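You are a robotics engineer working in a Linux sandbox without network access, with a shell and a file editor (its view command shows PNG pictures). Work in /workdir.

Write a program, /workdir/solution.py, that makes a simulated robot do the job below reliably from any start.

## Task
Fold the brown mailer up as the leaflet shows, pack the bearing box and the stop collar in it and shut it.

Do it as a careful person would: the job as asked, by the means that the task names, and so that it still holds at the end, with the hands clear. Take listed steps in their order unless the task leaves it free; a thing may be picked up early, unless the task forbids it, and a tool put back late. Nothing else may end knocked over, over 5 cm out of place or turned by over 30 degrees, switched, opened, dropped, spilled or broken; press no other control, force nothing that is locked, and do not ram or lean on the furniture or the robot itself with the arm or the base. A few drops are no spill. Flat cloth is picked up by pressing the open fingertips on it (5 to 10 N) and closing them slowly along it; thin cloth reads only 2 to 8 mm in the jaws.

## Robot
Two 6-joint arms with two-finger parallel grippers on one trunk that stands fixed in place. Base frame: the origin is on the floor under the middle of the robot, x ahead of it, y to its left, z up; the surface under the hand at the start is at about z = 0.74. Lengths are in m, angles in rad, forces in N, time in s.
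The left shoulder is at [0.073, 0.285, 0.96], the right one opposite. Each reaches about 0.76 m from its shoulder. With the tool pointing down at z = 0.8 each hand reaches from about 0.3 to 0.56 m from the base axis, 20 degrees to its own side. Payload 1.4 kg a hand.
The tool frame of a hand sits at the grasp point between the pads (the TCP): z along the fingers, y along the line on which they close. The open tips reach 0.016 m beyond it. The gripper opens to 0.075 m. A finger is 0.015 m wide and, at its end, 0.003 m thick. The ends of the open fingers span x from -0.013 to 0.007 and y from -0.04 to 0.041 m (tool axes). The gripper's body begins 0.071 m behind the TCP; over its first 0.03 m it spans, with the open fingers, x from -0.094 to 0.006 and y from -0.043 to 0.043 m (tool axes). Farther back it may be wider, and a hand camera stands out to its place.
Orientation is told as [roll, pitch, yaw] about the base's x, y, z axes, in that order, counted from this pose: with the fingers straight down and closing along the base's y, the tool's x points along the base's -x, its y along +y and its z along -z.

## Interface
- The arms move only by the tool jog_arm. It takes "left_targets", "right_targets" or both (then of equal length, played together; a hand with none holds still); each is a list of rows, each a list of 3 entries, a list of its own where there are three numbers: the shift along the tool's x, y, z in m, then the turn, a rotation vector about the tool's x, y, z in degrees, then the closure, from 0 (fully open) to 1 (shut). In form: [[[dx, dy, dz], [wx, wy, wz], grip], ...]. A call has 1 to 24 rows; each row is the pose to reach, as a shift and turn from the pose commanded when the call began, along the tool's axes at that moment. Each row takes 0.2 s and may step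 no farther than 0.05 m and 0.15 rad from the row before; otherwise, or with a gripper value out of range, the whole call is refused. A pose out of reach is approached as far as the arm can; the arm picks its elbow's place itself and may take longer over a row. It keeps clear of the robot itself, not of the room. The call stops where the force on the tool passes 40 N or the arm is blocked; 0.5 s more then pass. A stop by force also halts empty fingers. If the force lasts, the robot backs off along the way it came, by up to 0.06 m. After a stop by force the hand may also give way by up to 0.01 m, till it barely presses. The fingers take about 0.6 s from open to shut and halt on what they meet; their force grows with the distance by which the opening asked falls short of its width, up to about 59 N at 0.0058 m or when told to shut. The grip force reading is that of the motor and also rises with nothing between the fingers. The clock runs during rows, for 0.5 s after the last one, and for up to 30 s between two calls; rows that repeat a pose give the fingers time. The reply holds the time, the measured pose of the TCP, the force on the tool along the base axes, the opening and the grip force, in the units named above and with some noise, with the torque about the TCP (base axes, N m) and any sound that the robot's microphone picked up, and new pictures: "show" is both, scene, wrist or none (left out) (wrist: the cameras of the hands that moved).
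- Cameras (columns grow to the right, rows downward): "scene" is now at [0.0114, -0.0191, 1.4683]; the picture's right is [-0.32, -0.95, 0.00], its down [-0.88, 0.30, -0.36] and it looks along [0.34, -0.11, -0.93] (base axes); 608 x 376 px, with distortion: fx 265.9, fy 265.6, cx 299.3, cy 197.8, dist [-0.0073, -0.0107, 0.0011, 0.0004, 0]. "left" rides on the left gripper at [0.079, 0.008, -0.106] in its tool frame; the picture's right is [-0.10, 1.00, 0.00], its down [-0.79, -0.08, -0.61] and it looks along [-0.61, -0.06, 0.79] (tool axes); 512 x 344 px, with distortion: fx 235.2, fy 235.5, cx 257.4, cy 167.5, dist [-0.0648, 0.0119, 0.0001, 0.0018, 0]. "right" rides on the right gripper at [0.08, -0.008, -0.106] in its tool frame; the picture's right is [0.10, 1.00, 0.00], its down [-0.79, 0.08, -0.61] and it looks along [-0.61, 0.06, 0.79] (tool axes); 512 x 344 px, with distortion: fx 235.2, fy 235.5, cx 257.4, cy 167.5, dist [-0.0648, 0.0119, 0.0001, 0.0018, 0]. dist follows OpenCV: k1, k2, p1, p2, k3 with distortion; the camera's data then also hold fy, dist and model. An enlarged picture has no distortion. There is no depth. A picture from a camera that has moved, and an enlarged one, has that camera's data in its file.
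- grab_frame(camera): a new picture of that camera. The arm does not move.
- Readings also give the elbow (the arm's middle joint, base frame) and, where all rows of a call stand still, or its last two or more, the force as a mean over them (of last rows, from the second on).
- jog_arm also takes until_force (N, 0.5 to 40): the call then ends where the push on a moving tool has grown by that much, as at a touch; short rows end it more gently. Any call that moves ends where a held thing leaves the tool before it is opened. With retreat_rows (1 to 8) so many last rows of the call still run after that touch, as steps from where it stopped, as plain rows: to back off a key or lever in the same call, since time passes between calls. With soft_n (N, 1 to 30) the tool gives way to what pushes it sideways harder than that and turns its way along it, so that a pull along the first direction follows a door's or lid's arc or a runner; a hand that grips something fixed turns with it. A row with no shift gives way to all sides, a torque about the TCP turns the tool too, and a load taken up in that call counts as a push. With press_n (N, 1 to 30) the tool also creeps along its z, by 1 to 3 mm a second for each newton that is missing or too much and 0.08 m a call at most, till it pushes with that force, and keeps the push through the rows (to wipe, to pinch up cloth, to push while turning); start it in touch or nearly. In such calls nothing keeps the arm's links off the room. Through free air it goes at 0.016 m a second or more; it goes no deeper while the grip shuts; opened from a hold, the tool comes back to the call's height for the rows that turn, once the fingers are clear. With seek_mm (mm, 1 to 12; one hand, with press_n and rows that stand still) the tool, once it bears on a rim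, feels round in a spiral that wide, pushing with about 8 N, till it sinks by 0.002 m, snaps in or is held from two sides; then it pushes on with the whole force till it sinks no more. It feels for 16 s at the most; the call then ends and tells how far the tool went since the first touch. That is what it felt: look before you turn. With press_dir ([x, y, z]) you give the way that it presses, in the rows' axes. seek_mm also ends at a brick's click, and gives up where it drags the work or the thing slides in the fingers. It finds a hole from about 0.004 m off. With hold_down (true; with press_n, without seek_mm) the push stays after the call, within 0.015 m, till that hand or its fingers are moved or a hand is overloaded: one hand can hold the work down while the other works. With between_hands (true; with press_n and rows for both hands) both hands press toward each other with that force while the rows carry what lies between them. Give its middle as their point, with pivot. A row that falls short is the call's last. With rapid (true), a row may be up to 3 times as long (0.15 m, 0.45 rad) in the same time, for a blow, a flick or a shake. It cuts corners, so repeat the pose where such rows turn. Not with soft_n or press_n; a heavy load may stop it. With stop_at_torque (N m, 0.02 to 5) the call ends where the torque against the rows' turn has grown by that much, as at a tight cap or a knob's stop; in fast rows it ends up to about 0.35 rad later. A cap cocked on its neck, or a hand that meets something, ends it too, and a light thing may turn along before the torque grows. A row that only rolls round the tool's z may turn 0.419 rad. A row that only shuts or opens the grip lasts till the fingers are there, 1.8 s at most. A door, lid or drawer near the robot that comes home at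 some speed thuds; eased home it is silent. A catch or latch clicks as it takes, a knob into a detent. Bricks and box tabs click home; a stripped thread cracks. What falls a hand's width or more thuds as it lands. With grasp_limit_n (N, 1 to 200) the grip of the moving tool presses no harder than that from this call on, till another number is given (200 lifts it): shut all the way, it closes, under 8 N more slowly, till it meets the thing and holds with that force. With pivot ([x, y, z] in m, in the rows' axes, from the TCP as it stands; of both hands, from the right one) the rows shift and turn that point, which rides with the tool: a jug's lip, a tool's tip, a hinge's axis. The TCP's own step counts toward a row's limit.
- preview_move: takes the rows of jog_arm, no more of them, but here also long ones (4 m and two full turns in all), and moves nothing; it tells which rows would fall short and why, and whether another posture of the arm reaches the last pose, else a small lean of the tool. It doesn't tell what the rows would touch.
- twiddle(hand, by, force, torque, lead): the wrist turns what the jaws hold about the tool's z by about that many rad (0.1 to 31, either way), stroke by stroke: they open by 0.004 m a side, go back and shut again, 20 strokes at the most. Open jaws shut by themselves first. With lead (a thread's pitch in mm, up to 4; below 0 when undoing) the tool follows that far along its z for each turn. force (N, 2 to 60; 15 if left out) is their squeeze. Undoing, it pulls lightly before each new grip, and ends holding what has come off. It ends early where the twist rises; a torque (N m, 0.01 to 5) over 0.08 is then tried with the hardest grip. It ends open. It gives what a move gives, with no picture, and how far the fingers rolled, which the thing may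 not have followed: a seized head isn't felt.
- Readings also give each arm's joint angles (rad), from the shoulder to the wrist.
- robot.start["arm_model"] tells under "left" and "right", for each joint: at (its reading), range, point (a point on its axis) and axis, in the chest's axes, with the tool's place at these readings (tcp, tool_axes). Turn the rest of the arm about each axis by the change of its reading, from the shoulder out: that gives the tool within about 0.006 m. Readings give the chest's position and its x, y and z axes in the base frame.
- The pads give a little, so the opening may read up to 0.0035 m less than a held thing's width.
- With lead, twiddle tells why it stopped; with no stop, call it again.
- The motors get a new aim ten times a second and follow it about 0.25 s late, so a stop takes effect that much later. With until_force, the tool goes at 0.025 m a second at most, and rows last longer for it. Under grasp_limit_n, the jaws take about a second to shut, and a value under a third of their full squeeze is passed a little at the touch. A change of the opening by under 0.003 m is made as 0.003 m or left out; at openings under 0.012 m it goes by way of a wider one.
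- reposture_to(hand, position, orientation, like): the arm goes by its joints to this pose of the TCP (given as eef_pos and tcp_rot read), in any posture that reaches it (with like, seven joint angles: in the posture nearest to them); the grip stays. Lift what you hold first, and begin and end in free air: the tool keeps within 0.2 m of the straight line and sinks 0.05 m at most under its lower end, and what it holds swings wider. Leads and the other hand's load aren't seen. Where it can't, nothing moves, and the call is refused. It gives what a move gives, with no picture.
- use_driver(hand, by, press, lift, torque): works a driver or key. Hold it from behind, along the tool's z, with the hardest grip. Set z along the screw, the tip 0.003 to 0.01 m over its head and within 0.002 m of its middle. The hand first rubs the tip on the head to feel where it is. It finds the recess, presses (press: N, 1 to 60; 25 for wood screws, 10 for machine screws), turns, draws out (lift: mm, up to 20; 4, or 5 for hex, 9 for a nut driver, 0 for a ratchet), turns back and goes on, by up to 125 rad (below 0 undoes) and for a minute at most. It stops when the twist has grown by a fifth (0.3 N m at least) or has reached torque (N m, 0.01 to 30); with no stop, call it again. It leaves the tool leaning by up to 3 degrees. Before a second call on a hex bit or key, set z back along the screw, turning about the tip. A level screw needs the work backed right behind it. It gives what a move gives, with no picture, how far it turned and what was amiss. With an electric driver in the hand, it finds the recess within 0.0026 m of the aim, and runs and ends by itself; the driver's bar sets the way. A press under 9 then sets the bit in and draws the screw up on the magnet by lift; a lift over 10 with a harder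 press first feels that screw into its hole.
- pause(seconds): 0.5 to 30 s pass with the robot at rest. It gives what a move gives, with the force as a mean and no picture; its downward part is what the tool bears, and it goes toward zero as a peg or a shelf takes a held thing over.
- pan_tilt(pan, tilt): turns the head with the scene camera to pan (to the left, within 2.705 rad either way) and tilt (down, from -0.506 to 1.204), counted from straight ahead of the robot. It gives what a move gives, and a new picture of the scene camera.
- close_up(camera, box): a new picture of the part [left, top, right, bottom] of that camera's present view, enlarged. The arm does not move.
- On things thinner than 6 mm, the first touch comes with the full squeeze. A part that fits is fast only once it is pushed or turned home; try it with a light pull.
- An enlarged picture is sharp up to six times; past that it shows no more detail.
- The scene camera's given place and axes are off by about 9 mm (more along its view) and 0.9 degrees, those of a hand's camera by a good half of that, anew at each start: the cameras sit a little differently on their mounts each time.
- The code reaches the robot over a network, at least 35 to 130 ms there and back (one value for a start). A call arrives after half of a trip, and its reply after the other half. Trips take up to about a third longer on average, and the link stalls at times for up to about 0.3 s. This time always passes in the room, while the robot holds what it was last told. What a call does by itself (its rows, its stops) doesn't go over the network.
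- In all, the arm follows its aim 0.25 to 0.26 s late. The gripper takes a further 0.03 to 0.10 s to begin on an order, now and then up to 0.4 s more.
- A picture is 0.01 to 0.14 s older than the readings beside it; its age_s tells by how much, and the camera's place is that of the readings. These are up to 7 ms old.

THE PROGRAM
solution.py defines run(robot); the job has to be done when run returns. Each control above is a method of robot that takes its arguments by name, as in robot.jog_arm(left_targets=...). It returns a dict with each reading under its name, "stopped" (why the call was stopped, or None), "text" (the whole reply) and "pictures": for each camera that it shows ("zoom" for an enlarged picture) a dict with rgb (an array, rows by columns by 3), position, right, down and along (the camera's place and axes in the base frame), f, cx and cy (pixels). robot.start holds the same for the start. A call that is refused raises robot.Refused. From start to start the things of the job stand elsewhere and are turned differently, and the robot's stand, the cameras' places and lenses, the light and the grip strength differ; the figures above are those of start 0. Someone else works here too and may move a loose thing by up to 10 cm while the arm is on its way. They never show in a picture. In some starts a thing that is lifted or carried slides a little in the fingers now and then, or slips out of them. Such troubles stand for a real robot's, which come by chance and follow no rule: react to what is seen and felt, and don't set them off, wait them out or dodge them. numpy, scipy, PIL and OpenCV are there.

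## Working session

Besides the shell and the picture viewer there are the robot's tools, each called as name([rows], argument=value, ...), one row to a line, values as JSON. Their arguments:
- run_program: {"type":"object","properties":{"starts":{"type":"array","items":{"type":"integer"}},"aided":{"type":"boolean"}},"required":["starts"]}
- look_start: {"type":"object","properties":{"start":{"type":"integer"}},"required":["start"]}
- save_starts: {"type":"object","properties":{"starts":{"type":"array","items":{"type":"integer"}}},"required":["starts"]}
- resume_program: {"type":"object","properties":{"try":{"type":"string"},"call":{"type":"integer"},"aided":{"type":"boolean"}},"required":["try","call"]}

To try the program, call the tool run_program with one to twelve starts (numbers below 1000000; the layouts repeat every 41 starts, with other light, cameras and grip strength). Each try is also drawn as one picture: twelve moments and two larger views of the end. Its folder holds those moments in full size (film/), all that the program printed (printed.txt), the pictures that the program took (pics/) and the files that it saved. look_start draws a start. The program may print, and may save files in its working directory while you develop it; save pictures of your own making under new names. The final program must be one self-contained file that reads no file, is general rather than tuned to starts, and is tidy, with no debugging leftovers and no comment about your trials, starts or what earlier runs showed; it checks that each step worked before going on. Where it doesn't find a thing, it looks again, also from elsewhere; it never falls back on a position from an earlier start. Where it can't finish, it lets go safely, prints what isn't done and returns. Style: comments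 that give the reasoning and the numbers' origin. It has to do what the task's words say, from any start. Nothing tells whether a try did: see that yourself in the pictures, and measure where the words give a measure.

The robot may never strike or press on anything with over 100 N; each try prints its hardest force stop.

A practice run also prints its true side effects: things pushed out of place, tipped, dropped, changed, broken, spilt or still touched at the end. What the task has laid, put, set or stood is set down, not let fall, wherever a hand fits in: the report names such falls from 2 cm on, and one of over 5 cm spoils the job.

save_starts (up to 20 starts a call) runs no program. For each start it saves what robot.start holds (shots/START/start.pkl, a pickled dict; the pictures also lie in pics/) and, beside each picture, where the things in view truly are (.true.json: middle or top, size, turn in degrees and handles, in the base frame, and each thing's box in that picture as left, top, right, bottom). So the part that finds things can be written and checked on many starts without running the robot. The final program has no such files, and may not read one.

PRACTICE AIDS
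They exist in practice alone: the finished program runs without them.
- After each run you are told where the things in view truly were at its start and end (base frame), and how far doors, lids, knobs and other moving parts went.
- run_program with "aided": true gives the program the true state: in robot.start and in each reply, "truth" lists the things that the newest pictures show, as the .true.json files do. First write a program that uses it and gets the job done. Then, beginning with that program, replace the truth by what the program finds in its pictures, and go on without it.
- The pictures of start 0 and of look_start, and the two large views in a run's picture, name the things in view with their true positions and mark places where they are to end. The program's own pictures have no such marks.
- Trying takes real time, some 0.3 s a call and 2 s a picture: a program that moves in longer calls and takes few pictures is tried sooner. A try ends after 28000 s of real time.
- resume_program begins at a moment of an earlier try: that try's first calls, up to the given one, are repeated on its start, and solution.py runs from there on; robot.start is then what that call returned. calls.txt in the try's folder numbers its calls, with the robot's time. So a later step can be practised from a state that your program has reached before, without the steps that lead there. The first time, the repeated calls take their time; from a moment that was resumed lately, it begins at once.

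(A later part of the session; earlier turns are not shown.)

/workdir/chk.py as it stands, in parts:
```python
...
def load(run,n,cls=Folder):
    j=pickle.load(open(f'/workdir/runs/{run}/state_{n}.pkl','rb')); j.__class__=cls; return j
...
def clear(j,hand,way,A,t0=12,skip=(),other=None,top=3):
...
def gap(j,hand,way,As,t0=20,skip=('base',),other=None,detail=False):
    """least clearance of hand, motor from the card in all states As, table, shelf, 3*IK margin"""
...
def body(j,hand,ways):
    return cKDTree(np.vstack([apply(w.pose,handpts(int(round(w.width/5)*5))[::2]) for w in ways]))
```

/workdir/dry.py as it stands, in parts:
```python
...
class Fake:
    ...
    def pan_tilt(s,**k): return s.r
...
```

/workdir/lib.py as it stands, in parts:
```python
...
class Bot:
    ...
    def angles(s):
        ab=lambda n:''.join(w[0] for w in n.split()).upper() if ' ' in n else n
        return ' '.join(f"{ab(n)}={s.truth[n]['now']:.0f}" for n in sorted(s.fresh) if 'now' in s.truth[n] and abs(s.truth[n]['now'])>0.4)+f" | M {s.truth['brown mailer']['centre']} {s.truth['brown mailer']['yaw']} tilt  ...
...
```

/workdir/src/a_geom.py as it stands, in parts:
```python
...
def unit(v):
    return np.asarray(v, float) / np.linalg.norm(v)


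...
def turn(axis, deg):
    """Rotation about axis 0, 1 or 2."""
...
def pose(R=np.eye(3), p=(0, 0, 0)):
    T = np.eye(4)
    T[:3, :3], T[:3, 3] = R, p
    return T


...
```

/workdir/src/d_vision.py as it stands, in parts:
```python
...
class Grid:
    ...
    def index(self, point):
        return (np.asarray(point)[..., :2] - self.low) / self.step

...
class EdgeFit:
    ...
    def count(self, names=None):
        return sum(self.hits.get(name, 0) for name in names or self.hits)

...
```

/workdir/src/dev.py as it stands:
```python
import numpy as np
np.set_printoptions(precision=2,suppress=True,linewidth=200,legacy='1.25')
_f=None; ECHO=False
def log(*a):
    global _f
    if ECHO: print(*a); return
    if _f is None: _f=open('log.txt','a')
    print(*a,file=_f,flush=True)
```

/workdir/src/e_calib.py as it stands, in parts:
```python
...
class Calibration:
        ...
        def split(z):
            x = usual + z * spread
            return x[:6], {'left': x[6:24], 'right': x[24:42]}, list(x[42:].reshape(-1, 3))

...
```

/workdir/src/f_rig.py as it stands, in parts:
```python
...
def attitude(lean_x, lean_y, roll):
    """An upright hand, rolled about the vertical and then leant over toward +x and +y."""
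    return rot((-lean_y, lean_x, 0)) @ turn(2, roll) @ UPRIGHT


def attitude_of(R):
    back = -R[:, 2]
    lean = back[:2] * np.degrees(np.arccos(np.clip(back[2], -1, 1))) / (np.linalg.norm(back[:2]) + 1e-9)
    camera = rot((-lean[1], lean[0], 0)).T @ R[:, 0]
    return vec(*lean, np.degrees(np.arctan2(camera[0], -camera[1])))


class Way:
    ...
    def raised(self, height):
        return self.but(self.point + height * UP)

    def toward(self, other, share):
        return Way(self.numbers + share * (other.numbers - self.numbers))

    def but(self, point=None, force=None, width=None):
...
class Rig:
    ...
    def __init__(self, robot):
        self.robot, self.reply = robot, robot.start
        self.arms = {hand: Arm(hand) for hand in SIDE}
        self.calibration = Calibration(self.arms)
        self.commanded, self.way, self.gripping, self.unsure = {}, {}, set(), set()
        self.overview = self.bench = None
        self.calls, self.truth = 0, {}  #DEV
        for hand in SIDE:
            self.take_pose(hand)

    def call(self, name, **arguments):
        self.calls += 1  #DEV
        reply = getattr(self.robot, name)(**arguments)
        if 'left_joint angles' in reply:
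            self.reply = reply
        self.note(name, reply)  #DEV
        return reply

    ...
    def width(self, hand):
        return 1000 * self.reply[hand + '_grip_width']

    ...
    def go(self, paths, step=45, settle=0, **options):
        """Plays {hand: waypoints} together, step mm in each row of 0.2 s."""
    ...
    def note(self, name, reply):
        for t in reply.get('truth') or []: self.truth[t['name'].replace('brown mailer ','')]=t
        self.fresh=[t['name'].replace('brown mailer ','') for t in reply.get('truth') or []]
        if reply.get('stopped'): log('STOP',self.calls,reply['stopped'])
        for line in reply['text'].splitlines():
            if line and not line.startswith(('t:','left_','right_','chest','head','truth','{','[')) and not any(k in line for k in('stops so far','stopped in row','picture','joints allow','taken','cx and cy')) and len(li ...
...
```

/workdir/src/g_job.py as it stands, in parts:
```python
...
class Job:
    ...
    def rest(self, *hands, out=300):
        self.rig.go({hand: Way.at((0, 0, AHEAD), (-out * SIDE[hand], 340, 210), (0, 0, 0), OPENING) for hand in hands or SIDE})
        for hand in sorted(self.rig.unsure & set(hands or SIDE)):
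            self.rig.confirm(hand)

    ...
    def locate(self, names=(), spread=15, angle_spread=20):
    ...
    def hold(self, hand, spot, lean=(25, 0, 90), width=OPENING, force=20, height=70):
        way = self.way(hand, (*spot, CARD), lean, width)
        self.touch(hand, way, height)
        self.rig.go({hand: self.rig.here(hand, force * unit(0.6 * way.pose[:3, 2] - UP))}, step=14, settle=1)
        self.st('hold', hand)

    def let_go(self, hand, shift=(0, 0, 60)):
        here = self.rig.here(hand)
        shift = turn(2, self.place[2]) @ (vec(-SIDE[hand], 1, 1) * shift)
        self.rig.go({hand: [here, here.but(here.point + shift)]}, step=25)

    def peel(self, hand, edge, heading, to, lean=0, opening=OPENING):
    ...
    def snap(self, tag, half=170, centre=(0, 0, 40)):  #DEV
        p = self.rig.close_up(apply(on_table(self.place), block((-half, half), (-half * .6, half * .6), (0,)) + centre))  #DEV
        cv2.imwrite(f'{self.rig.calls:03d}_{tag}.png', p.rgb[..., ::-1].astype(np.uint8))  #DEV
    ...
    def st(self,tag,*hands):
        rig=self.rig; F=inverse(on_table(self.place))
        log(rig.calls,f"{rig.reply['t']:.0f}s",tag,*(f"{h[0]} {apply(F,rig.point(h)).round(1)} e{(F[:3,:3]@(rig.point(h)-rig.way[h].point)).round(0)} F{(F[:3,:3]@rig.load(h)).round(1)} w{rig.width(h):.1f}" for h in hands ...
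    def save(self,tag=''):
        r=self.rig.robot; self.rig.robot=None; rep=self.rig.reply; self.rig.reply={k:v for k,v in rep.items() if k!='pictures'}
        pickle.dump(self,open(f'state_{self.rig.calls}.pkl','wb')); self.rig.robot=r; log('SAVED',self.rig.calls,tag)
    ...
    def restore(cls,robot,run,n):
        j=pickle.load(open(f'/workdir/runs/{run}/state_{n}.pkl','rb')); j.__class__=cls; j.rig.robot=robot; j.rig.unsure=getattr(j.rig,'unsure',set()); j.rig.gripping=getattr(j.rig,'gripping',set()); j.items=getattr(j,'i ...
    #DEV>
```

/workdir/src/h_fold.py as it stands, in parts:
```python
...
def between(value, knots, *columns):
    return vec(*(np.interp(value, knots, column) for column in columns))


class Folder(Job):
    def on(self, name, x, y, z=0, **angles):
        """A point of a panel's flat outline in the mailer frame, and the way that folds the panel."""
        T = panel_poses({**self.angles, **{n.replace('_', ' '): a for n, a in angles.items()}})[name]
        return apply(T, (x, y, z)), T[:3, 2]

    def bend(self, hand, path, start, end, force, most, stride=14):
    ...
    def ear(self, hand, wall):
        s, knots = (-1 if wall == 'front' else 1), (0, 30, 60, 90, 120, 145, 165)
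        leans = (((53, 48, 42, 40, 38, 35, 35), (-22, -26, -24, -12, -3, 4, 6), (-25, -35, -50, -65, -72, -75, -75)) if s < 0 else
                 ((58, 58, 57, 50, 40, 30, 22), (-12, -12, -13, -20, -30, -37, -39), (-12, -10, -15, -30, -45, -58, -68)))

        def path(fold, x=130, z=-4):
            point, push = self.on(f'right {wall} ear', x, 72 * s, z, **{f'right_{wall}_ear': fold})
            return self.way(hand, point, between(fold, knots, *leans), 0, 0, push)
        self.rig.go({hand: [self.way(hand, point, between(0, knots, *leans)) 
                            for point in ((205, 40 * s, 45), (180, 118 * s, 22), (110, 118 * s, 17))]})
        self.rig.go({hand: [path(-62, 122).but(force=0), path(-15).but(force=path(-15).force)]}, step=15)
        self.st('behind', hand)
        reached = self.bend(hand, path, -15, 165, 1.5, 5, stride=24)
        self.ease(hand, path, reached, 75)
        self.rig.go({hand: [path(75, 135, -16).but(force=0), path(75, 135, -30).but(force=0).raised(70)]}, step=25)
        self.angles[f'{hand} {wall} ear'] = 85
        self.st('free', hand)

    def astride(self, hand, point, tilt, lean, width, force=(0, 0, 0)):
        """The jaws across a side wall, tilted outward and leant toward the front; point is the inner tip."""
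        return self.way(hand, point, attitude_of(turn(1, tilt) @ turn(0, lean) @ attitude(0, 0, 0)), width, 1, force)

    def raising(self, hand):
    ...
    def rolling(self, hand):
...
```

View /workdir/v/m.png

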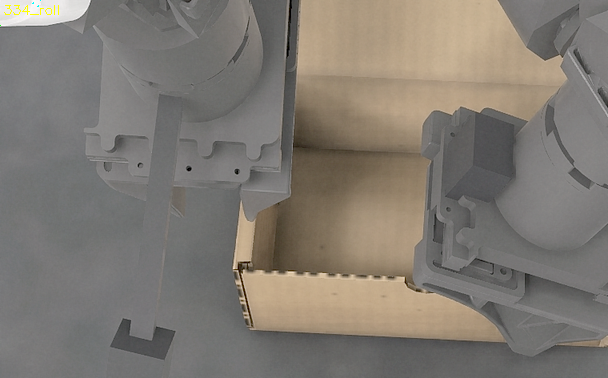

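```bash
cd /workdir
cat > p6.py <<'E'
from chk import *
j=load('051_start17',228)
A={'back':92,'lid':-25,'right wing':18,'front':92,'right back ear':-45,'right front ear':-42}; j.angles=A
for wall in ('front','back'):
  s,knots=(-1 if wall=='front' else 1),(0, 30, 60, 90, 120, 145, 165)
  leans = (((53, 48, 42, 40, 38, 35, 35), (-22, -26, -24, -12, -3, 4, 6), (-25, -35, -50, -65, -72, -75, -75)) if s < 0 else
                 ((58, 58, 57, 50, 40, 30, 22), (-12, -12, -13, -20, -30, -37, -39), (-12, -10, -15, -30, -45, -58, -68)))
  def path(fold, x=130, z=-4):
    point, push = j.on(f'right {wall} ear', x, 72 * s, z, **{f'right_{wall}_ear': fold})
    return j.way('right', point, between(fold, knots, *leans), 0, 0, push)
  W=[j.way('right',p,between(0,knots,*leans)) for p in ((180,118*s,22),(145,118*s,20),(110,118*s,17))]+[path(-62,122)]
  for w in W: print(wall,clear(j,'right',w,A,t0=0,skip=('right outer','right inner','right top')))
  for k in (0.25,.5,.75,1):
    w=W[-1].toward(path(-15),k); print('   ',k,[ (e,clear(j,'right',w,{**A,f'right {wall} ear':e},t0=0,top=1,skip=('right outer','right inner','right top')).split(']')[2].split('|')[0]) for e in (-42,-30,-15,0,15)])
E
python3 p6.py
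```

```text
front [ 180 -118   22] [ 53 -22 -25]  | tab=24 ik=25 shelf=27
front [ 145 -118   20] [ 53 -22 -25] RFE=28@7 | tab=22 ik=22 shelf=29
front [ 110 -118   17] [ 53 -22 -25] RFE=12@32 | tab=19 ik=21 shelf=33
front [101 -86  18] [ 53 -22 -25] RFE=-1@20 front=26@7 base=30@7 | tab=20 ik=28
    0.25 [(-42, ' RFE=-1@27 '), (-30, ' RFE=-1@21 '), (-15, ' RFE=-1@39 '), (0, ' RFE=4@45 '), (15, ' RFE=16@52 ')]
    0.5 [(-42, ' RFE=-1@15 '), (-30, ' RFE=-1@9 '), (-15, ' RFE=-1@19 '), (0, ' RFE=3@37 '), (15, ' RFE=16@45 ')]
    0.75 [(-42, ' RFE=0@7 '), (-30, ' RFE=-1@17 '), (-15, ' RFE=-1@10 '), (0, ' RFE=2@29 '), (15, ' RFE=14@34 ')]
    1 [(-42, ' RFE=7@7 '), (-30, ' RFE=-1@6 '), (-15, ' RFE=-1@4 '), (0, ' RFE=2@23 '), (15, ' RFE=13@27 ')]
back [180 118  22] [ 58 -12 -12]  | tab=22 ik=29
back [145 118  20] [ 58 -12 -12] RBE=26@6 | tab=20 ik=30
back [110 118  17] [ 58 -12 -12] RBE=16@22 | tab=17 ik=31
back [101  86  18] [ 58 -12 -12] RBE=-1@24 RW=21@91 back=25@6 | tab=18 ik=32
    0.25 [(-42, ' RBE=-1@12 '), (-30, ' RBE=-1@22 '), (-15, ' RBE=-0@35 '), (0, ' RBE=12@38 '), (15, ' RBE=22@6 ')]
    0.5 [(-42, ' RBE=-1@7 '), (-30, ' RBE=-1@10 '), (-15, ' RBE=-1@35 '), (0, ' RBE=9@31 '), (15, ' RBE=20@6 ')]
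    0.75 [(-42, ' RBE=2@7 '), (-30, ' RBE=-0@12 '), (-15, ' RBE=-1@18 '), (0, ' RBE=7@25 '), (15, ' RBE=18@6 ')]
    1 [(-42, ' RBE=9@7 '), (-30, ' RBE=-1@12 '), (-15, ' RBE=-0@9 '), (0, ' RBE=4@18 '), (15, ' RBE=16@6 ')]
```

```bash
cd /workdir; cat > p6.py <<'E'
from chk import *
from itertools import product
j=load('051_start17',228)
for pl in ((430,0,-93),(445,0,-90)):
 j.place=vec(*pl)
 A={'back':92,'lid':-25,'right wing':18,'front':92}; j.angles=A
 for hand in SIDE:
  W=[]
  for wall in ('front','back'):
    s,knots=(-1 if wall=='front' else 1),(0, 30, 60, 90, 120, 145, 165)
    leans = (((53, 48, 42, 40, 38, 35, 35), (-22, -26, -24, -12, -3, 4, 6), (-25, -35, -50, -65, -72, -75, -75)) if s < 0 else
                 ((58, 58, 57, 50, 40, 30, 22), (-12, -12, -13, -20, -30, -37, -39), (-12, -10, -15, -30, -45, -58, -68)))
    for f in (60,90,120,145,160):
      point, push = j.on(f'right {wall} ear', 130, 72 * s, -4, **{f'right_{wall}_ear': f}); W.append(j.way(hand, point, between(f, knots, *leans)))
  oth=body(j,hand,W); As=[{**A,**{f'{a} {b} ear':e for a in SIDE for b in ('back','front')}} for e in (-42,88)]
  res=[]
  for x,y,lx,ly,w in product((35,45,55),(-8,0),(22,27,32),(0,),(44,60)):
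    way=j.way(OTHER[hand],(x,y,3),(lx,ly,90),w); res.append((gap(j,OTHER[hand],way,As,other=oth,t0=8),x,y,lx,w,way))
  res.sort(key=lambda r:-r[0]); print(pl,hand,[tuple(np.round(r[:5]).astype(int).tolist()) for r in res[:5]],gap(j,OTHER[hand],res[0][5],As,other=oth,t0=8,detail=True))
E
python3 p6.py
```

```text
(430, 0, -93) left [(4, 35, 0, 27, 44), (4, 45, 0, 27, 44), (4, 35, 0, 22, 44), (4, 45, 0, 22, 44), (4, 35, 0, 32, 44)] {'card': 4, 'motor': 19, 'tab': 36, 'shelf': 99, 'ik': 99, 'hands': 7}
(430, 0, -93) right [(3, 45, 0, 32, 44), (2, 55, 0, 22, 44), (0, 55, -8, 22, 44), (0, 45, 0, 27, 44), (0, 45, -8, 32, 60)] {'card': 3, 'motor': 11, 'tab': 34, 'shelf': 99, 'ik': 99, 'hands': 9}
(445, 0, -90) left [(4, 35, 0, 27, 44), (4, 45, 0, 27, 44), (4, 35, 0, 22, 44), (4, 45, 0, 22, 44), (4, 35, 0, 32, 44)] {'card': 4, 'motor': 16, 'tab': 36, 'shelf': 99, 'ik': 99, 'hands': 7}
(445, 0, -90) right [(3, 45, 0, 32, 44), (2, 55, 0, 22, 44), (0, 55, -8, 22, 44), (0, 45, 0, 27, 44), (0, 45, -8, 32, 60)] {'card': 3, 'motor': 13, 'tab': 34, 'shelf': 99, 'ik': 99, 'hands': 9}
```

```bash
cd /workdir; cat >> src/h_fold.py <<'E'

    def roll_side(self, hand):
        rig, other = self.rig, OTHER[hand]
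        self.peel(hand, (226, -28), 0, 32, 24, 66)
        outside = self.astride(hand, (238, -8, 2), 52, 8, 0)
        rig.go({hand: outside.raised(60)})
        self.hold(other, (35, 0), (27, 0, 90), 44, 20, height=110)
        rig.go({hand: [outside.raised(15), outside, self.astride(hand, (211, -8, 2), 52, 8, 0)]}, step=20)
        self.st('under', hand)
        self.bend(hand, self.raising(hand), 0, 95, 1.2, 5)
        self.bend(hand, self.rolling(hand), 25, 128, 1.5, 9)
        rig.go({hand: [self.astride(hand, (66, -18, 30), 5, 24, 31, (1.5, 0, -2)),
                       self.astride(hand, (68, -16, 9), 0, 22, 30, (1.5, 0, -2))]}, step=8, settle=1)
        self.st('low', hand)
        rig.gripping.add(hand)
        rig.clicks = 0
        for squeeze in (30, 45):
            rig.go({hand: self.astride(hand, (84.5, -16, 10), 0, 22, 10)}, step=6, settle=5, grasp_limit_n=squeeze)
            self.st(f'shut {squeeze}', hand)
            if rig.width(hand) < 11.5:
                break
        press = unit(0.6 * rig.way[hand].pose[:3, 2] - UP)
        for squeeze in (10, 5):
            rig.go({hand: rig.here(hand, 26 * press, 0)}, step=10, settle=3, grasp_limit_n=squeeze)
            self.st(f'push {squeeze} clicks {rig.clicks}', hand)
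            if rig.clicks:
                break
        rig.gripping.discard(hand)
        here = rig.here(hand)
        rig.go({hand: [here.but(width=10), here.but(width=30), here.but(width=30)]}, grasp_limit_n=200)
        self.let_go(hand, (0, -30, 90))
        self.let_go(other, (30, 0, 100))
        self.angles.update({f'{hand} {name}': 90 for name in ('outer', 'top', 'inner', 'back ear', 'front ear')}, back=88, front=88)
E
python3 - <<'E'
s=open('/workdir/src/f_rig.py').read()
s=s.replace("""        self.note(name, reply)  #DEV
""","""        self.clicks += sum(line.count('click') for line in reply['text'].splitlines() if line.startswith('heard'))
        self.note(name, reply)  #DEV
""")
s=s.replace("        self.overview = self.bench = None\n","        self.overview = self.bench = None\n        self.clicks = 0\n")
open('/workdir/src/f_rig.py','w').write(s)
s=open('/workdir/src/g_job.py').read()
s=s.replace("j.rig.robot=robot; j.rig.unsure","j.rig.robot=robot; j.rig.clicks=0; j.rig.unsure")
open('/workdir/src/g_job.py','w').write(s)
s=open('/workdir/src/h_fold.py').read()
s=s.replace("self.bend(hand, path, -15, 165, 1.5, 5, stride=24)","self.bend(hand, path, -15, 155, 1.5, 5, stride=24)")
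s+='''
    def ears(self, hand):
        self.hold(OTHER[hand], (176, -10), (36, 0, 90), 72, 31, height=60)
        self.ear(hand, 'back')
        self.ear(hand, 'front')
        self.let_go(OTHER[hand], (50, 0, 80))
'''
open('/workdir/src/h_fold.py','w').write(s)
E
cat > solution.py <<'E'
import sys; sys.path.insert(0,'/workdir/src')
from h_fold import *
def run(robot):
    j=Folder.restore(robot,'051_start17',228); rig=j.rig; R,Lh='right','left'
    for h in (R,Lh):
        j.ears(h); j.rest(); j.locate(); j.save()
    for h in (Lh,R):
        j.roll_side(h); j.rest(); j.snap('side'); j.locate(); j.save()
    robot.pan_tilt(pan=2.5,tilt=-0.5)
E
./dry.py
cat > p6.py <<'E'
from chk import *
j=load('051_start17',228)
for hand in SIDE:
  for e in (-45,85):
    A={'back':92,'lid':-25,'right wing':18,'front':92,**{f'{a} {b} ear':e for a in SIDE for b in ('back','front')}}
    for z in (3,60): print(clear(j,hand,j.way(hand,(176,-10,z),(36,0,90),72),A,skip=[f'{hand} {n}' for n in('outer','inner','top')]))
E
python3 p6.py
```

```text
LID 240 {'hand right': 8} ['ear:148', 'bend:19']
LID 241 {'hand right': 9} ['ear:149', 'ease:29']
LID 251 {'motor right': 7} ['ear:148', 'bend:19']
LID 252 {'motor right': 11} ['ear:149', 'ease:29']
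NEAR 275 {'table left': 13}
NEAR 276 {'table left': 14}
LID 278 {'motor left': 10} ['ear:148', 'bend:19']
NEAR 279 {'table left': 13}
NEAR 280 {'table left': 13}
LID 292 {'hand right': 4, 'motor right': 5} ['run:8', 'roll_side:181']
LID 293 {'hand right': 1, 'motor right': -2} ['run:8', 'roll_side:181']
LID 294 {'hand right': 2, 'motor right': -2} ['run:8', 'roll_side:181']
LID 318 {'hand right': 2, 'motor right': -2} ['run:8', 'roll_side:206']
LID 330 {'hand left': 10} ['run:8', 'roll_side:181']
LID 331 {'hand left': 10} ['run:8', 'roll_side:181']
LID 355 {'hand left': 10} ['run:8', 'roll_side:206']
dry ok, t=648
[-176  -10    3] [-36   0 -90] LW=26@135 | tab=22 ik=37
[-176  -10   60] [-36   0 -90]  | tab=79 ik=37
[-176  -10    3] [-36   0 -90] LW=26@135 | tab=22 ik=37
[-176  -10   60] [-36   0 -90]  | tab=79 ik=37
[176 -10   3] [36  0 90] RW=16@138 | tab=22 ik=39
[176 -10  60] [36  0 90] RW=35@119 | tab=79 ik=39
[176 -10   3] [36  0 90] RW=16@138 | tab=22 ik=39
[176 -10  60] [36  0 90] RW=35@119 | tab=79 ik=39
```

```bash
cd /workdir; cat > p6.py <<'E'
from chk import *
from itertools import product
j=load('051_start17',228)
for pl in ((430,0,-93),(450,0,-90)):
 j.place=vec(*pl)
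 for hand in SIDE:
  j.angles={}; W=[j.raising(hand)(95)]+[j.rolling(hand)(c) for c in (25,60,90,120)]+[j.astride(hand,(66,-18,30),5,24,31),j.astride(hand,(68,-16,9),0,22,30),j.astride(hand,(84,-16,3),0,22,10)]
  o=OTHER[hand]; oth=body(j,hand,W); A={'back':90,'lid':-22,'right wing':20,'front':90,**{f'{a} {b} ear':90 for a in SIDE for b in ('back','front')}}
  if hand=='right': A.update({'left outer':90,'left top':90,'left inner':90})
  res=[]
  for x,y,lx,ly,r in product((25,35,45,55),(-10,0,10),(10,18,26),(-5,-12,-20),(45,60,75,90)):
    way=j.way(o,(x,y,3),(lx,ly,r),0); res.append((gap(j,o,way,[A],other=oth,t0=8),x,y,lx,ly,r,way))
  res.sort(key=lambda r:-r[0]); print(pl,o,[tuple(np.round(r[:6]).astype(int).tolist()) for r in res[:6]],gap(j,o,res[0][6],[A],other=oth,t0=8,detail=True))
E
python3 p6.py
```

```text
(430, 0, -93) right [(12, 35, -10, 26, -5, 75), (11, 35, 10, 26, -5, 90), (10, 35, 0, 26, -5, 75), (10, 55, -10, 18, -5, 75), (9, 35, 0, 26, -12, 60), (9, 55, 0, 18, -12, 75)] {'card': 12, 'motor': 37, 'tab': 44, 'shelf': 99, 'ik': 99, 'hands': 12}
(430, 0, -93) left [(11, 35, 10, 26, -5, 90), (8, 45, -10, 18, -5, 90), (8, 45, 0, 18, -5, 90), (7, 45, 10, 18, -5, 90), (7, 35, 0, 26, -5, 75), (7, 35, -10, 26, -5, 90)] {'card': 11, 'motor': 23, 'tab': 44, 'shelf': 99, 'ik': 99, 'hands': 13}
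(450, 0, -90) right [(12, 35, -10, 26, -5, 75), (11, 35, 10, 26, -5, 90), (10, 35, 0, 26, -5, 75), (10, 55, -10, 18, -5, 75), (9, 35, 0, 26, -12, 60), (9, 55, 0, 18, -12, 75)] {'card': 12, 'motor': 33, 'tab': 44, 'shelf': 99, 'ik': 99, 'hands': 12}
(450, 0, -90) left [(11, 35, 10, 26, -5, 90), (8, 45, -10, 18, -5, 90), (8, 45, 0, 18, -5, 90), (7, 45, 10, 18, -5, 90), (7, 35, 0, 26, -5, 75), (7, 35, -10, 26, -5, 90)] {'card': 11, 'motor': 24, 'tab': 44, 'shelf': 99, 'ik': 99, 'hands': 13}
```

```bash
cd /workdir; sed -i 's/self.hold(other, (35, 0), (27, 0, 90), 44, 20, height=110)/self.hold(other, (35, 6), (26, -6, 88), 0, 22, height=100)/; s/self.let_go(other, (30, 0, 100))/self.let_go(other, (20, -10, 100))/' src/h_fold.py; ./dry.py | grep -v -E "ear:|table"
```

```text
LID 293 {'hand right': 9} ['run:8', 'roll_side:181']
LID 294 {'hand right': 9} ['run:8', 'roll_side:181']
LID 318 {'hand right': 9} ['run:8', 'roll_side:206']
dry ok, t=648
```

resume_program(try="051_start17", call=228, aided=true)

```text
start 17: the program crashed; ended at 564 s after 91 calls; force stops 1, the hardest at 40 N; side effects: spares mailer is still touched; spares mailer left inner is still touched; picture: runs/057_start17/film.png
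truly, at the start (base frame, m): brown mailer middle [0.416, -0.052, 0.741], turned -105.0 degrees; bearing box middle [0.534, 0.222, 0.749], turned 45.0 degrees; brown mailer inside top [0.42, -0.053, 0.743], turned -105.0 degrees; stop collar middle [0.528, -0.239, 0.748], turned 26.0 degrees; brown mailer right inner wall middle [0.367, -0.24, 0.742], turned to -0.0 degrees (shut 90.0, open 0.0); brown mailer right wall top middle [0.376, -0.207, 0.742], turned to -0.0 degrees (shut 90.0, open 0.0); brown mailer right outer wall middle [0.385, -0.173, 0.742], turned to 0.0 degrees (shut 90.0, open 0.0); brown mailer right front ear middle [0.303, -0.141, 0.742], turned to 0.0 degrees (shut 90.0, open 0.0); brown mailer left inner wall middle [0.465, 0.136, 0.742], turned to 0.0 degrees (shut 90.0, open 0.0)
truly, at the end (base frame, m): brown mailer middle [0.432, -0.004, 0.741], turned -93.0 degrees; bearing box middle [0.431, 0.495, 0.749], turned 45.0 degrees; brown mailer inside top [0.436, -0.004, 0.743], turned -93.0 degrees; brown mailer left front ear middle [0.402, 0.088, 0.774], turned to 89.5 degrees (shut 90.0, open 0.0); brown mailer left outer wall middle [0.436, 0.089, 0.773], turned to 89.8 degrees (shut 90.0, open 0.0); brown mailer left inner wall middle [0.436, 0.083, 0.775], turned to 106.9 degrees (shut 90.0, open 0.0); brown mailer left wall top middle [0.436, 0.086, 0.806], turned to 72.9 degrees (shut 90.0, open 0.0); brown mailer right back ear middle [0.462, -0.101, 0.774], turned to 77.4 degrees (shut 90.0, open 0.0); brown mailer left back ear middle [0.47, 0.084, 0.774], turned to 89.5 degrees (shut 90.0, open 0.0); brown mailer right front ear middle [0.393, -0.097, 0.774], turned to 80.2 degrees (shut 90.0, open 0.0); brown mailer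 back wall middle [0.491, -0.007, 0.773], turned to 84.9 degrees (shut 90.0, open 0.0); brown mailer front wall middle [0.372, -0.001, 0.773], turned to 84.9 degrees (shut 90.0, open 0.0); brown mailer right outer wall middle [0.426, -0.129, 0.742], turned to 0.1 degrees (shut 90.0, open 0.0); brown mailer right wall top middle [0.424, -0.164, 0.742], turned to -0.3 degrees (shut 90.0, open 0.0); brown mailer lid middle [0.521, -0.008, 0.852], turned to -25.4 degrees (shut 90.0, open 0.0); brown mailer right lid wing middle [0.51, -0.112, 0.856], turned to 18.2 degrees (shut 90.0, open 0.0)
truly, parts that move: brown mailer right inner wall turns from 90 (shut) to 0 (open) degrees: -0 at the start, -0 to 0.5 on the way, 0.3 at the end; brown mailer right wall top turns from 90 (shut) to 0 (open) degrees: -0 at the start, -0.3 to 0.6 on the way, -0.3 at the end; brown mailer right outer wall turns from 90 (shut) to 0 (open) degrees: 0 at the start, -1.1 to 0.5 on the way, 0.1 at the end; brown mailer right front ear turns from 90 (shut) to 0 (open) degrees: 0 at the start, -72.8 to 156 on the way, 80.2 at the end; brown mailer left inner wall turns from 90 (shut) to 0 (open) degrees: 0 at the start, 0 to 110.3 on the way, 106.9 at the end; brown mailer left front ear turns from 90 (shut) to 0 (open) degrees: 0.1 at the start, -72.8 to 166.1 on the way, 89.5 at the end; brown mailer left wall top turns from 90 (shut) to 0 (open) degrees: 0.2 at the start, -0.7 to 93.7 on the way, 72.9 at the end; brown mailer left outer wall turns from 90 (shut) to 0 (open) degrees: 0.1 at the start, -2.5 to 90.4 on the way, 89.8 at the end
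Traceback (most recent call last):
  File "solution.py", line 8, in run
    j.roll_side(h); j.rest(); j.snap('side'); j.locate(); j.save()
    ~~~~~~~~~~~^^^
  File "/workdir/src/h_fold.py", line 204, in roll_side
    rig.go({hand: [here.but(width=10), here.but(width=30), here.but(width=30)]}, grasp_limit_n=200)
    ~~~~~~^^^^^^^^^^^^^^^^^^^^^^^^^^^^^^^^^^^^^^^^^^^^^^^^^^^^^^^^^^^^^^^^^^^^^^^^^^^^^^^^^^^^^^^^^
  File "/workdir/src/f_rig.py", line 143, in go
    self.play(rows + rows[-1:] * settle, **options)
    ~~~~~~~~~^^^^^^^^^^^^^^^^^^^^^^^^^^^^^^^^^^^^^^
  File "/workdir/src/f_rig.py", line 171, in play
    raise Missed(reply['stopped'] or 'a pose was out of reach')
a_geom.Missed: stopped in row 2 (left hand): the force on the tool passed its limit at 40 N (the readings are from after the stop); the commanded pose is now the measured one
```

```bash
cd /workdir; X='touch|down|closed|NEAR' ./rr 200 | sed -E 's/ (RLW|lid)=-?[0-9]+//g' | awk '/bend/{l=$0; next} {if(l!=""){print l; l=""}; print}'; ./vv 2 0.8
```

```text
/workdir/runs/057_start17/
231 422s hold l [-174.6 -7.3 2.9] e[2 0 -3] F[-4.2 2.6 28.1] w72.0 | BW=95 FW=94 LBE=-45 LFE=-39 RFE=-39 M[426, -4, 742] -92.0
233 428s behind r [127.4 67.9 12.7] e[-0 -1 -6] F[-0.4 1.1 -1] w0.0 | LBE=-45 LFE=-39 RBE=-3 RFE=-39 M[426, -4, 742] -92.0
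240 436s bend 158 f1.1 r [56.6 37.6 14.9] e[2 2 0] F[0.5 0.3 -1.2] w0.0 | BW=85 FW=94 LBE=-45 LFE=-39 RBE=151 RFE=-39 M[426, -4, 742] -92.0
242 440s free r [130.5 17.7 78.5] e[-0 -2 -4] F[0.1 0.1 -1.1] w0.0 | LBE=-45 LFE=-39 RBE=78 RFE=-39 M[426, -4, 742] -92.0
244 443s behind r [127.3 -67.2 17.5] e[-0 3 0] F[-0 0.2 -1.3] w0.0 | FW=95 LBE=-45 LFE=-39 RBE=78 RFE=-4 M[427, -4, 742] -92.0
251 452s bend 155 f1.5 r [57.7 -37.1 18.5] e[2 -2 2] F[0.6 1.1 0.3] w0.0 | BW=85 FW=84 LBE=-45 LFE=-39 RBE=78 RFE=156 M[427, -4, 742] -92.0
253 455s free r [130.4 -22.2 83] e[-0 -1 -4] F[-0.3 0.1 -1.1] w0.0 | LBE=-45 LFE=-39 RBE=78 RFE=80 M[427, -4, 742] -92.0
locate [431.4 -2.9 -91] moved [0.8 0 0.4] 161 0.6 | LBE=-45 LFE=-39 RBE=78 RFE=80 M[427, -4, 742] -92.0
SAVED 256 
259 468s hold r [178.3 -9.6 3.6] e[1 -2 -2] F[7 1 29.3] w72.0 | BW=85 FW=84 LFE=-39 RBE=78 RFE=80 M[427, -4, 742] -92.0
261 473s behind l [-126.6 67.5 16.2] e[1 -1 -2] F[0.5 -0.2 1] w0.0 | BW=92 LFE=-39 RBE=78 RFE=80 M[427, -4, 742] -92.0
268 481s bend 157 f0.8 l [-55.5 36 13] e[-1 -1 -2] F[-0.3 -1.3 0.9] w0.0 | BW=87 FW=84 LBE=153 LFE=-39 RBE=78 RFE=80 M[427, -4, 742] -92.0
270 484s free l [-129.9 16.4 78.2] e[1 -3 -5] F[0 -0.1 -1.6] w0.0 | LBE=79 LFE=-39 RBE=78 RFE=80 M[427, -4, 742] -92.0
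272 488s behind l [-125.3 -69.8 20.5] e[2 1 3] F[0.4 -1.2 -0.5] w0.0 | FW=88 LBE=79 LFE=-3 RBE=78 RFE=80 M[431, -4, 742] -93.0
279 496s bend 160 f1.0 l [-54.8 -39.6 18.8] e[-0 -3 2] F[-0.1 -0.2 0.5] w0.0 | BW=87 FW=85 LBE=79 LFE=166 RBE=78 RFE=80 M[431, -4, 742] -93.0
281 500s free l [-130.9 -21.5 83.8] e[-0 -1 -3] F[0.5 0.8 -1.1] w0.0 | FW=85 LBE=79 LFE=86 RBE=78 RFE=80 M[431, -4, 742] -93.0
locate [435 -2.9 -92.2] moved [3.7 0 -1.2] 167 0.65 | LBE=79 LFE=86 RBE=78 RFE=80 M[431, -4, 742] -93.0
SAVED 284 
290 tilted cop -31 F [-5.3 12.7 -19.4] tips [-217.6 -25.5 35.5] [-165.3 -25.9 6.3] w59.9 g 6.5 | BW=87 FW=85 LBE=79 LFE=85 LIW=30 M[431, -5, 742] -93.0
296 532s hold r [33.7 10.9 6.8] e[-2 1 1] F[2.6 -1.2 21] w0.0 | BW=87 FW=85 LBE=79 LIW=8 RBE=77 RFE=80 M[431, -5, 741] -93.0
297 533s under l [-220 -4.1 1.6] e[-9 4 -0] F[-3.8 0.3 1.5] w0.0 | BW=87 FW=85 LBE=79 LIW=9 RBE=77 RFE=80 M[431, -5, 741] -93.0
314 555s bend 125 f2.9 l [-59.5 -15.4 50.4] e[-4 5 3] F[0.6 -0.6 2.9] w41.3 | BW=84 FW=85 LBE=89 LFE=89 LIW=46 LOW=86 LWT=79 RBE=77 RFE=80 M[431, -5, 741] -93.0
315 556s low l [-70.6 -16.3 10] e[-3 -0 1] F[0.1 -0.6 1.5] w31.5 | BW=85 FW=85 LBE=89 LFE=89 LIW=69 LOW=89 LWT=94 RBE=77 RFE=80 M[431, -5, 741] -93.0
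316 559s shut 30 l [-85.8 -17.2 10.9] e[-1 -1 1] F[-0.7 -0.4 1.9] w8.6 | BW=85 FW=85 LBE=90 LFE=90 LIW=110 LOW=90 LWT=70 RBE=77 RFE=80 M[431, -4, 741] -93.0
317 562s push 10 clicks 0 l [-90.5 -12.6 11.3] e[0 5 0] F[-0.2 -2 24.4] w8.6 | BW=85 FW=85 LBE=90 LFE=90 LIW=110 LOW=90 LWT=70 RBE=77 RFE=80 M[431, -4, 741] -93.0
318 563s push 5 clicks 0 l [-90.1 -13.8 10.9] e[0 -1 -0] F[0.2 -3.3 24.6] w8.6 | BW=85 FW=85 LBE=90 LFE=90 LIW=110 LOW=90 LWT=70 RBE=77 RFE=80 M[431, -4, 741] -93.0
STOP 319 stopped in row 2 (left hand): the force on the tool passed its limit at 40 N (the readings are from after the stop); the commanded pose is now the measured one
28.06:01
missing /workdir/runs/057_start17//[0-9]*.png[ WARN:0@0.009] global loadsave.cpp:275 findDecoder imread_('/workdir/runs/057_start17//[0-9]*.png'): can't open/read file: check file path/integrity
Traceback (most recent call last):
  File "/workdir/mont.py", line 12, in <module>
    H=max(i.shape[0] for i in ims); W=max(i.shape[1] for i in ims)
ValueError: max() iterable argument is empty
```

View /workdir/v/m.png

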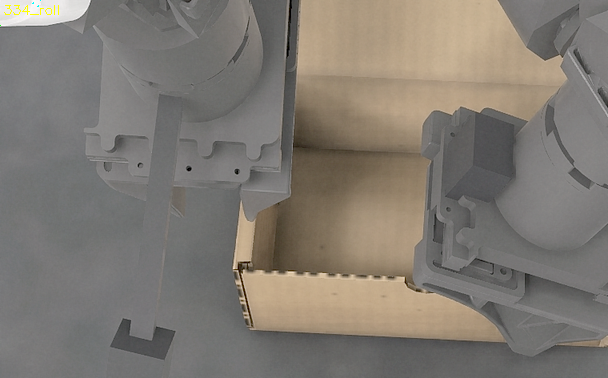

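```bash
cd /workdir; python3 - <<'E'
s=open('/workdir/src/h_fold.py').read()
a=s.index("        press = unit(0.6 * rig.way[hand].pose[:3, 2] - UP)\n        for squeeze in (10, 5)")
s=s[:a]+"\n    def seat(self, hand):\n        rig, other = self.rig, OTHER[hand]\n"+s[a:]
open('/workdir/src/h_fold.py','w').write(s)
E
cat > solution.py <<'E'
import sys; sys.path.insert(0,'/workdir/src')
from h_fold import *
def run(robot):
    j=Folder.restore(robot,'057_start17',284); rig=j.rig; R,Lh='right','left'
    def st(t): j.st(f'{t} g{rig.reply["left_gripper_force"]} c{rig.clicks}',Lh)
    j.roll_side(Lh); j.save()
    for g in (10,6,4):
        rig.go({Lh:rig.way[Lh]},settle=4,grasp_limit_n=g); st(f'limit {g}')
        if rig.clicks: break
    press = unit(0.6 * rig.way[Lh].pose[:3, 2] - UP)
    for f in (8,14,20):
        if rig.clicks: break
        rig.go({Lh:rig.here(Lh,f*press,0)},step=10,settle=2); st(f'push {f}')
    j.save()
    robot.pan_tilt(pan=2.5,tilt=-0.5)
E
./dry.py | tail -1
```

```text
dry ok, t=571
```

resume_program(try="057_start17", call=284, aided=true)

```text
start 17: the program ran to its end; ended at 571 s after 39 calls; force stops 0; side effects: spares mailer is still touched; spares mailer left side is still touched; spares mailer left inner is still touched; picture: runs/058_start17/film.png
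truly, at the start (base frame, m): brown mailer middle [0.416, -0.052, 0.741], turned -105.0 degrees; bearing box middle [0.534, 0.222, 0.749], turned 45.0 degrees; brown mailer inside top [0.42, -0.053, 0.743], turned -105.0 degrees; stop collar middle [0.528, -0.239, 0.748], turned 26.0 degrees; brown mailer right inner wall middle [0.367, -0.24, 0.742], turned to -0.0 degrees (shut 90.0, open 0.0); brown mailer right wall top middle [0.376, -0.207, 0.742], turned to -0.0 degrees (shut 90.0, open 0.0); brown mailer right outer wall middle [0.385, -0.173, 0.742], turned to 0.0 degrees (shut 90.0, open 0.0); brown mailer right front ear middle [0.303, -0.141, 0.742], turned to 0.0 degrees (shut 90.0, open 0.0); brown mailer left inner wall middle [0.465, 0.136, 0.742], turned to 0.0 degrees (shut 90.0, open 0.0)
truly, at the end (base frame, m): brown mailer middle [0.431, -0.003, 0.741], turned -93.0 degrees; bearing box middle [0.431, 0.495, 0.749], turned 45.0 degrees; brown mailer inside top [0.435, -0.004, 0.743], turned -93.0 degrees; brown mailer left front ear middle [0.402, 0.088, 0.774], turned to 89.6 degrees (shut 90.0, open 0.0); brown mailer left outer wall middle [0.436, 0.09, 0.773], turned to 90.0 degrees (shut 90.0, open 0.0); brown mailer left inner wall middle [0.436, 0.083, 0.776], turned to 110.2 degrees (shut 90.0, open 0.0); brown mailer left wall top middle [0.436, 0.086, 0.806], turned to 69.9 degrees (shut 90.0, open 0.0); brown mailer right back ear middle [0.462, -0.1, 0.774], turned to 77.4 degrees (shut 90.0, open 0.0); brown mailer left back ear middle [0.47, 0.085, 0.774], turned to 89.6 degrees (shut 90.0, open 0.0); brown mailer right front ear middle [0.392, -0.096, 0.774], turned to 80.3 degrees (shut 90.0, open 0.0); brown mailer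 back wall middle [0.491, -0.006, 0.773], turned to 85.0 degrees (shut 90.0, open 0.0); brown mailer right outer wall middle [0.425, -0.128, 0.742], turned to 0.0 degrees (shut 90.0, open 0.0); brown mailer front wall middle [0.372, -0.001, 0.773], turned to 85.0 degrees (shut 90.0, open 0.0); brown mailer right wall top middle [0.424, -0.163, 0.742], turned to -0.3 degrees (shut 90.0, open 0.0); brown mailer lid middle [0.521, -0.008, 0.852], turned to -25.4 degrees (shut 90.0, open 0.0); brown mailer right lid wing middle [0.51, -0.111, 0.856], turned to 18.2 degrees (shut 90.0, open 0.0)
truly, parts that move: brown mailer right inner wall turns from 90 (shut) to 0 (open) degrees: -0 at the start, -0 to 0.5 on the way, 0.3 at the end; brown mailer right wall top turns from 90 (shut) to 0 (open) degrees: -0 at the start, -0.3 to 0.6 on the way, -0.3 at the end; brown mailer right outer wall turns from 90 (shut) to 0 (open) degrees: 0 at the start, -1.1 to 0.2 on the way, 0 at the end; brown mailer right front ear turns from 90 (shut) to 0 (open) degrees: 0 at the start, -38.8 to 156 on the way, 80.3 at the end; brown mailer left inner wall turns from 90 (shut) to 0 (open) degrees: 0 at the start, 0 to 110.5 on the way, 110.2 at the end; brown mailer right lid wing turns from 90 (shut) to 0 (open) degrees: 18.2 at the start, 18.2 to 18.2 on the way, 18.2 at the end; brown mailer left front ear turns from 90 (shut) to 0 (open) degrees: -38.8 at the start, -38.8 to 166.1 on the way, 89.6 at the end; brown mailer left lid wing turns from 90 (shut) to 0 (open) degrees: 0 at the start, 0 to 0 on the way, 0 at the end
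```

```bash
cd /workdir; ./rr 12 | sed -E 's/ (RLW|lid|RBE|RFE)=-?[0-9]+//g'
```

```text
/workdir/runs/058_start17/
313 554s bend 121 f2.7 l [-58.5 -15.1 52.5] e[-4 5 3] F[1.1 -0.3 2.4] w42.8 | BW=84 FW=85 LBE=89 LFE=89 LIW=40 LOW=86 LWT=81 M[431, -4, 741] -93.0
314 555s bend 130 f2.7 l [-61.3 -14.5 48.2] e[-4 6 4] F[0.6 0 3.1] w39.0 | BW=84 FW=85 LBE=89 LFE=89 LIW=43 LOW=87 LWT=85 M[431, -4, 741] -93.0
315 557s low l [-70.5 -16.1 9.2] e[-2 -0 0] F[0.4 -0.4 2.1] w31.2 | BW=85 FW=85 LBE=89 LFE=89 LIW=68 LOW=89 LWT=94 M[431, -4, 741] -93.0
316 559s shut 30 l [-86.9 -16.7 10.4] e[-2 -1 0] F[-0.7 -0.3 1.6] w8.6 | BW=85 FW=85 LBE=90 LFE=90 LIW=110 LOW=90 LWT=70 M[431, -3, 741] -93.0
SAVED 316 
317 561s limit 10 g35.1 c0 l [-86.3 -16.2 10.6] e[-2 -0 1] F[0.1 0.4 0.8] w8.6 | BW=85 FW=85 LBE=90 LFE=90 LIW=110 LOW=90 LWT=70 M[431, -3, 741] -93.0
318 562s limit 6 g35.7 c0 l [-86.4 -16.4 10.5] e[-2 -0 1] F[0.1 0.2 0.7] w8.6 | BW=85 FW=85 LBE=90 LFE=90 LIW=110 LOW=90 LWT=70 M[431, -3, 741] -93.0
319 564s limit 4 g35.3 c0 l [-86.6 -16.7 10.3] e[-2 -1 0] F[-0 0 0.3] w8.6 | BW=85 FW=85 LBE=90 LFE=90 LIW=110 LOW=90 LWT=70 M[431, -3, 741] -93.0
320 565s push 8 g35.6 c0 l [-92.2 -16.2 9.7] e[-1 1 -1] F[-0.5 -1.1 6.6] w8.6 | BW=85 FW=85 LBE=90 LFE=90 LIW=110 LOW=90 LWT=70 M[431, -3, 741] -93.0
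321 567s push 14 g35.2 c0 l [-92 -15 9.9] e[0 1 0] F[-0.2 -1.1 13] w8.6 | BW=85 FW=85 LBE=90 LFE=90 LIW=110 LOW=90 LWT=70 M[431, -3, 741] -93.0
322 568s push 20 g35.4 c0 l [-90.9 -13.6 10.7] e[1 1 1] F[0.1 -1.7 19.5] w8.6 | BW=85 FW=85 LBE=90 LFE=90 LIW=110 LOW=90 LWT=70 M[431, -3, 741] -93.0
SAVED 322 
28.06:06
```

```bash
cd /workdir; cat > solution.py <<'E'
import sys; sys.path.insert(0,'/workdir/src')
from h_fold import *
def run(robot):
    j=Folder.restore(robot,'058_start17',316); rig=j.rig; R,Lh='right','left'
    def st(t): j.st(f'{t} g{rig.reply["left_gripper_force"]} c{rig.clicks}',Lh)
    def w(z,width): return j.way(Lh,(90,-16,z),attitude_of(turn(0,22)@attitude(0,0,0)),width)
    rig.gripping.discard(Lh)
    rig.go({Lh:w(10,14)},settle=3); st('open')
    rig.go({Lh:w(22,14)},settle=1,step=10); st('up')
    rig.gripping.add(Lh)
    rig.go({Lh:w(22,14)},settle=5,grasp_limit_n=6); st('light')
    press = unit(0.6 * rig.way[Lh].pose[:3, 2] - UP)
    for f in (8,14,20):
        if rig.clicks: break
        rig.go({Lh:rig.here(Lh,f*press,0)},step=6,settle=2); st(f'push {f}')
    j.save()
    robot.pan_tilt(pan=2.5,tilt=-0.5)
E
./dry.py | tail -1
```

```text
dry ok, t=570
```

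resume_program(try="058_start17", call=316, aided=true)

```text
start 17: the program ran to its end; ended at 572 s after 7 calls; force stops 0; side effects: spares mailer is still touched; spares mailer left side is still touched; spares mailer left inner is still touched; picture: runs/059_start17/film.png
truly, at the start (base frame, m): brown mailer middle [0.416, -0.052, 0.741], turned -105.0 degrees; bearing box middle [0.534, 0.222, 0.749], turned 45.0 degrees; brown mailer inside top [0.42, -0.053, 0.743], turned -105.0 degrees; stop collar middle [0.528, -0.239, 0.748], turned 26.0 degrees; brown mailer right inner wall middle [0.367, -0.24, 0.742], turned to -0.0 degrees (shut 90.0, open 0.0); brown mailer right wall top middle [0.376, -0.207, 0.742], turned to -0.0 degrees (shut 90.0, open 0.0); brown mailer right outer wall middle [0.385, -0.173, 0.742], turned to 0.0 degrees (shut 90.0, open 0.0); brown mailer right front ear middle [0.303, -0.141, 0.742], turned to 0.0 degrees (shut 90.0, open 0.0); brown mailer left inner wall middle [0.465, 0.136, 0.742], turned to 0.0 degrees (shut 90.0, open 0.0)
truly, at the end (base frame, m): brown mailer middle [0.431, -0.003, 0.741], turned -93.0 degrees; bearing box middle [0.431, 0.495, 0.749], turned 45.0 degrees; brown mailer inside top [0.435, -0.004, 0.743], turned -93.0 degrees; brown mailer left front ear middle [0.403, 0.088, 0.772], turned to 89.5 degrees (shut 90.0, open 0.0); brown mailer left outer wall middle [0.436, 0.09, 0.773], turned to 89.8 degrees (shut 90.0, open 0.0); brown mailer left inner wall middle [0.436, 0.083, 0.775], turned to 99.8 degrees (shut 90.0, open 0.0); brown mailer left wall top middle [0.436, 0.087, 0.805], turned to 80.5 degrees (shut 90.0, open 0.0); brown mailer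 right back ear middle [0.46, -0.1, 0.773], turned to 77.4 degrees (shut 90.0, open 0.0); brown mailer left back ear middle [0.468, 0.085, 0.773], turned to 89.5 degrees (shut 90.0, open 0.0); brown mailer right front ear middle [0.394, -0.096, 0.772], turned to 80.3 degrees (shut 90.0, open 0.0); brown mailer back wall middle [0.489, -0.006, 0.773], turned to 87.9 degrees (shut 90.0, open 0.0); brown mailer front wall middle [0.374, -0.001, 0.773], turned to 88.1 degrees (shut 90.0, open 0.0); brown mailer right outer wall middle [0.425, -0.128, 0.742], turned to 0.0 degrees (shut 90.0, open 0.0); brown mailer right wall top middle [0.424, -0.163, 0.742], turned to -0.3 degrees (shut 90.0, open 0.0); brown mailer lid middle [0.515, -0.007, 0.853], turned to -25.4 degrees (shut 90.0, open 0.0); brown mailer right lid wing middle [0.504, -0.111, 0.857], turned to 18.2 degrees (shut 90.0, open 0.0)
truly, parts that move: brown mailer right inner wall turns from 90 (shut) to 0 (open) degrees: -0 at the start, -0 to 0.3 on the way, 0.3 at the end; brown mailer right wall top turns from 90 (shut) to 0 (open) degrees: -0 at the start, -0.3 to -0 on the way, -0.3 at the end; brown mailer right outer wall turns from 90 (shut) to 0 (open) degrees: 0 at the start, 0 to 0.1 on the way, 0 at the end; brown mailer right front ear turns from 90 (shut) to 0 (open) degrees: 0 at the start, 0 to 80.3 on the way, 80.3 at the end; brown mailer left inner wall turns from 90 (shut) to 0 (open) degrees: 0 at the start, 0 to 110.5 on the way, 99.8 at the end; brown mailer right lid wing turns from 90 (shut) to 0 (open) degrees: 18.2 at the start, 18.2 to 18.2 on the way, 18.2 at the end; brown mailer left wall top turns from 90 (shut) to 0 (open) degrees: -0.4 at the start, -0.4 to 93.9 on the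 way, 80.5 at the end; brown mailer left front ear turns from 90 (shut) to 0 (open) degrees: 85.5 at the start, 85.4 to 90.1 on the way, 89.5 at the end
```

```bash
cd /workdir; ./rr 12 | sed -E 's/ (RLW|lid|RBE|RFE)=-?[0-9]+//g'
```

```text
/workdir/runs/059_start17/
317 561s open g0.1 c0 l [-90.2 -16.5 10.5] e[-0 -0 0] F[0 -0 0] w13.7 | BW=85 FW=85 LBE=90 LFE=90 LIW=109 LOW=90 LWT=69 M[431, -3, 741] -93.0
318 562s up g0.1 c0 l [-90.4 -17.1 18.3] e[-0 -1 -4] F[0.2 0 -0.9] w13.7 | BW=85 FW=85 LBE=90 LFE=90 LIW=109 LOW=90 LWT=69 M[431, -3, 741] -93.0
319 564s light g9.2 c0 l [-92.1 -17 18.3] e[-2 -1 -4] F[-0.1 0.5 -0.4] w9.1 | BW=85 FW=85 LBE=90 LFE=90 LIW=110 LOW=90 LWT=70 M[431, -3, 741] -93.0
320 566s push 8 g9.2 c0 l [-91.4 -15 18.7] e[1 2 0] F[0.3 -0.5 7.5] w9.1 | BW=85 FW=85 LBE=90 LFE=90 LIW=110 LOW=90 LWT=70 M[431, -3, 741] -93.0
321 568s push 14 g10.1 c0 l [-91.7 -14.5 18.1] e[-0 0 -1] F[0.1 -1 11.6] w9.2 | BW=85 FW=85 LBE=90 LFE=90 LIW=105 LOW=90 LWT=76 M[431, -3, 741] -93.0
 > 322 heard: click, click
322 570s push 20 g5.8 c2 l [-91.5 -14.8 4.7] e[0 -0 -13] F[1.5 0.7 11.6] w9.4 | BW=88 FW=88 LBE=90 LFE=90 LIW=100 LOW=90 LWT=80 M[431, -3, 741] -93.0
SAVED 322 
28.06:09
```

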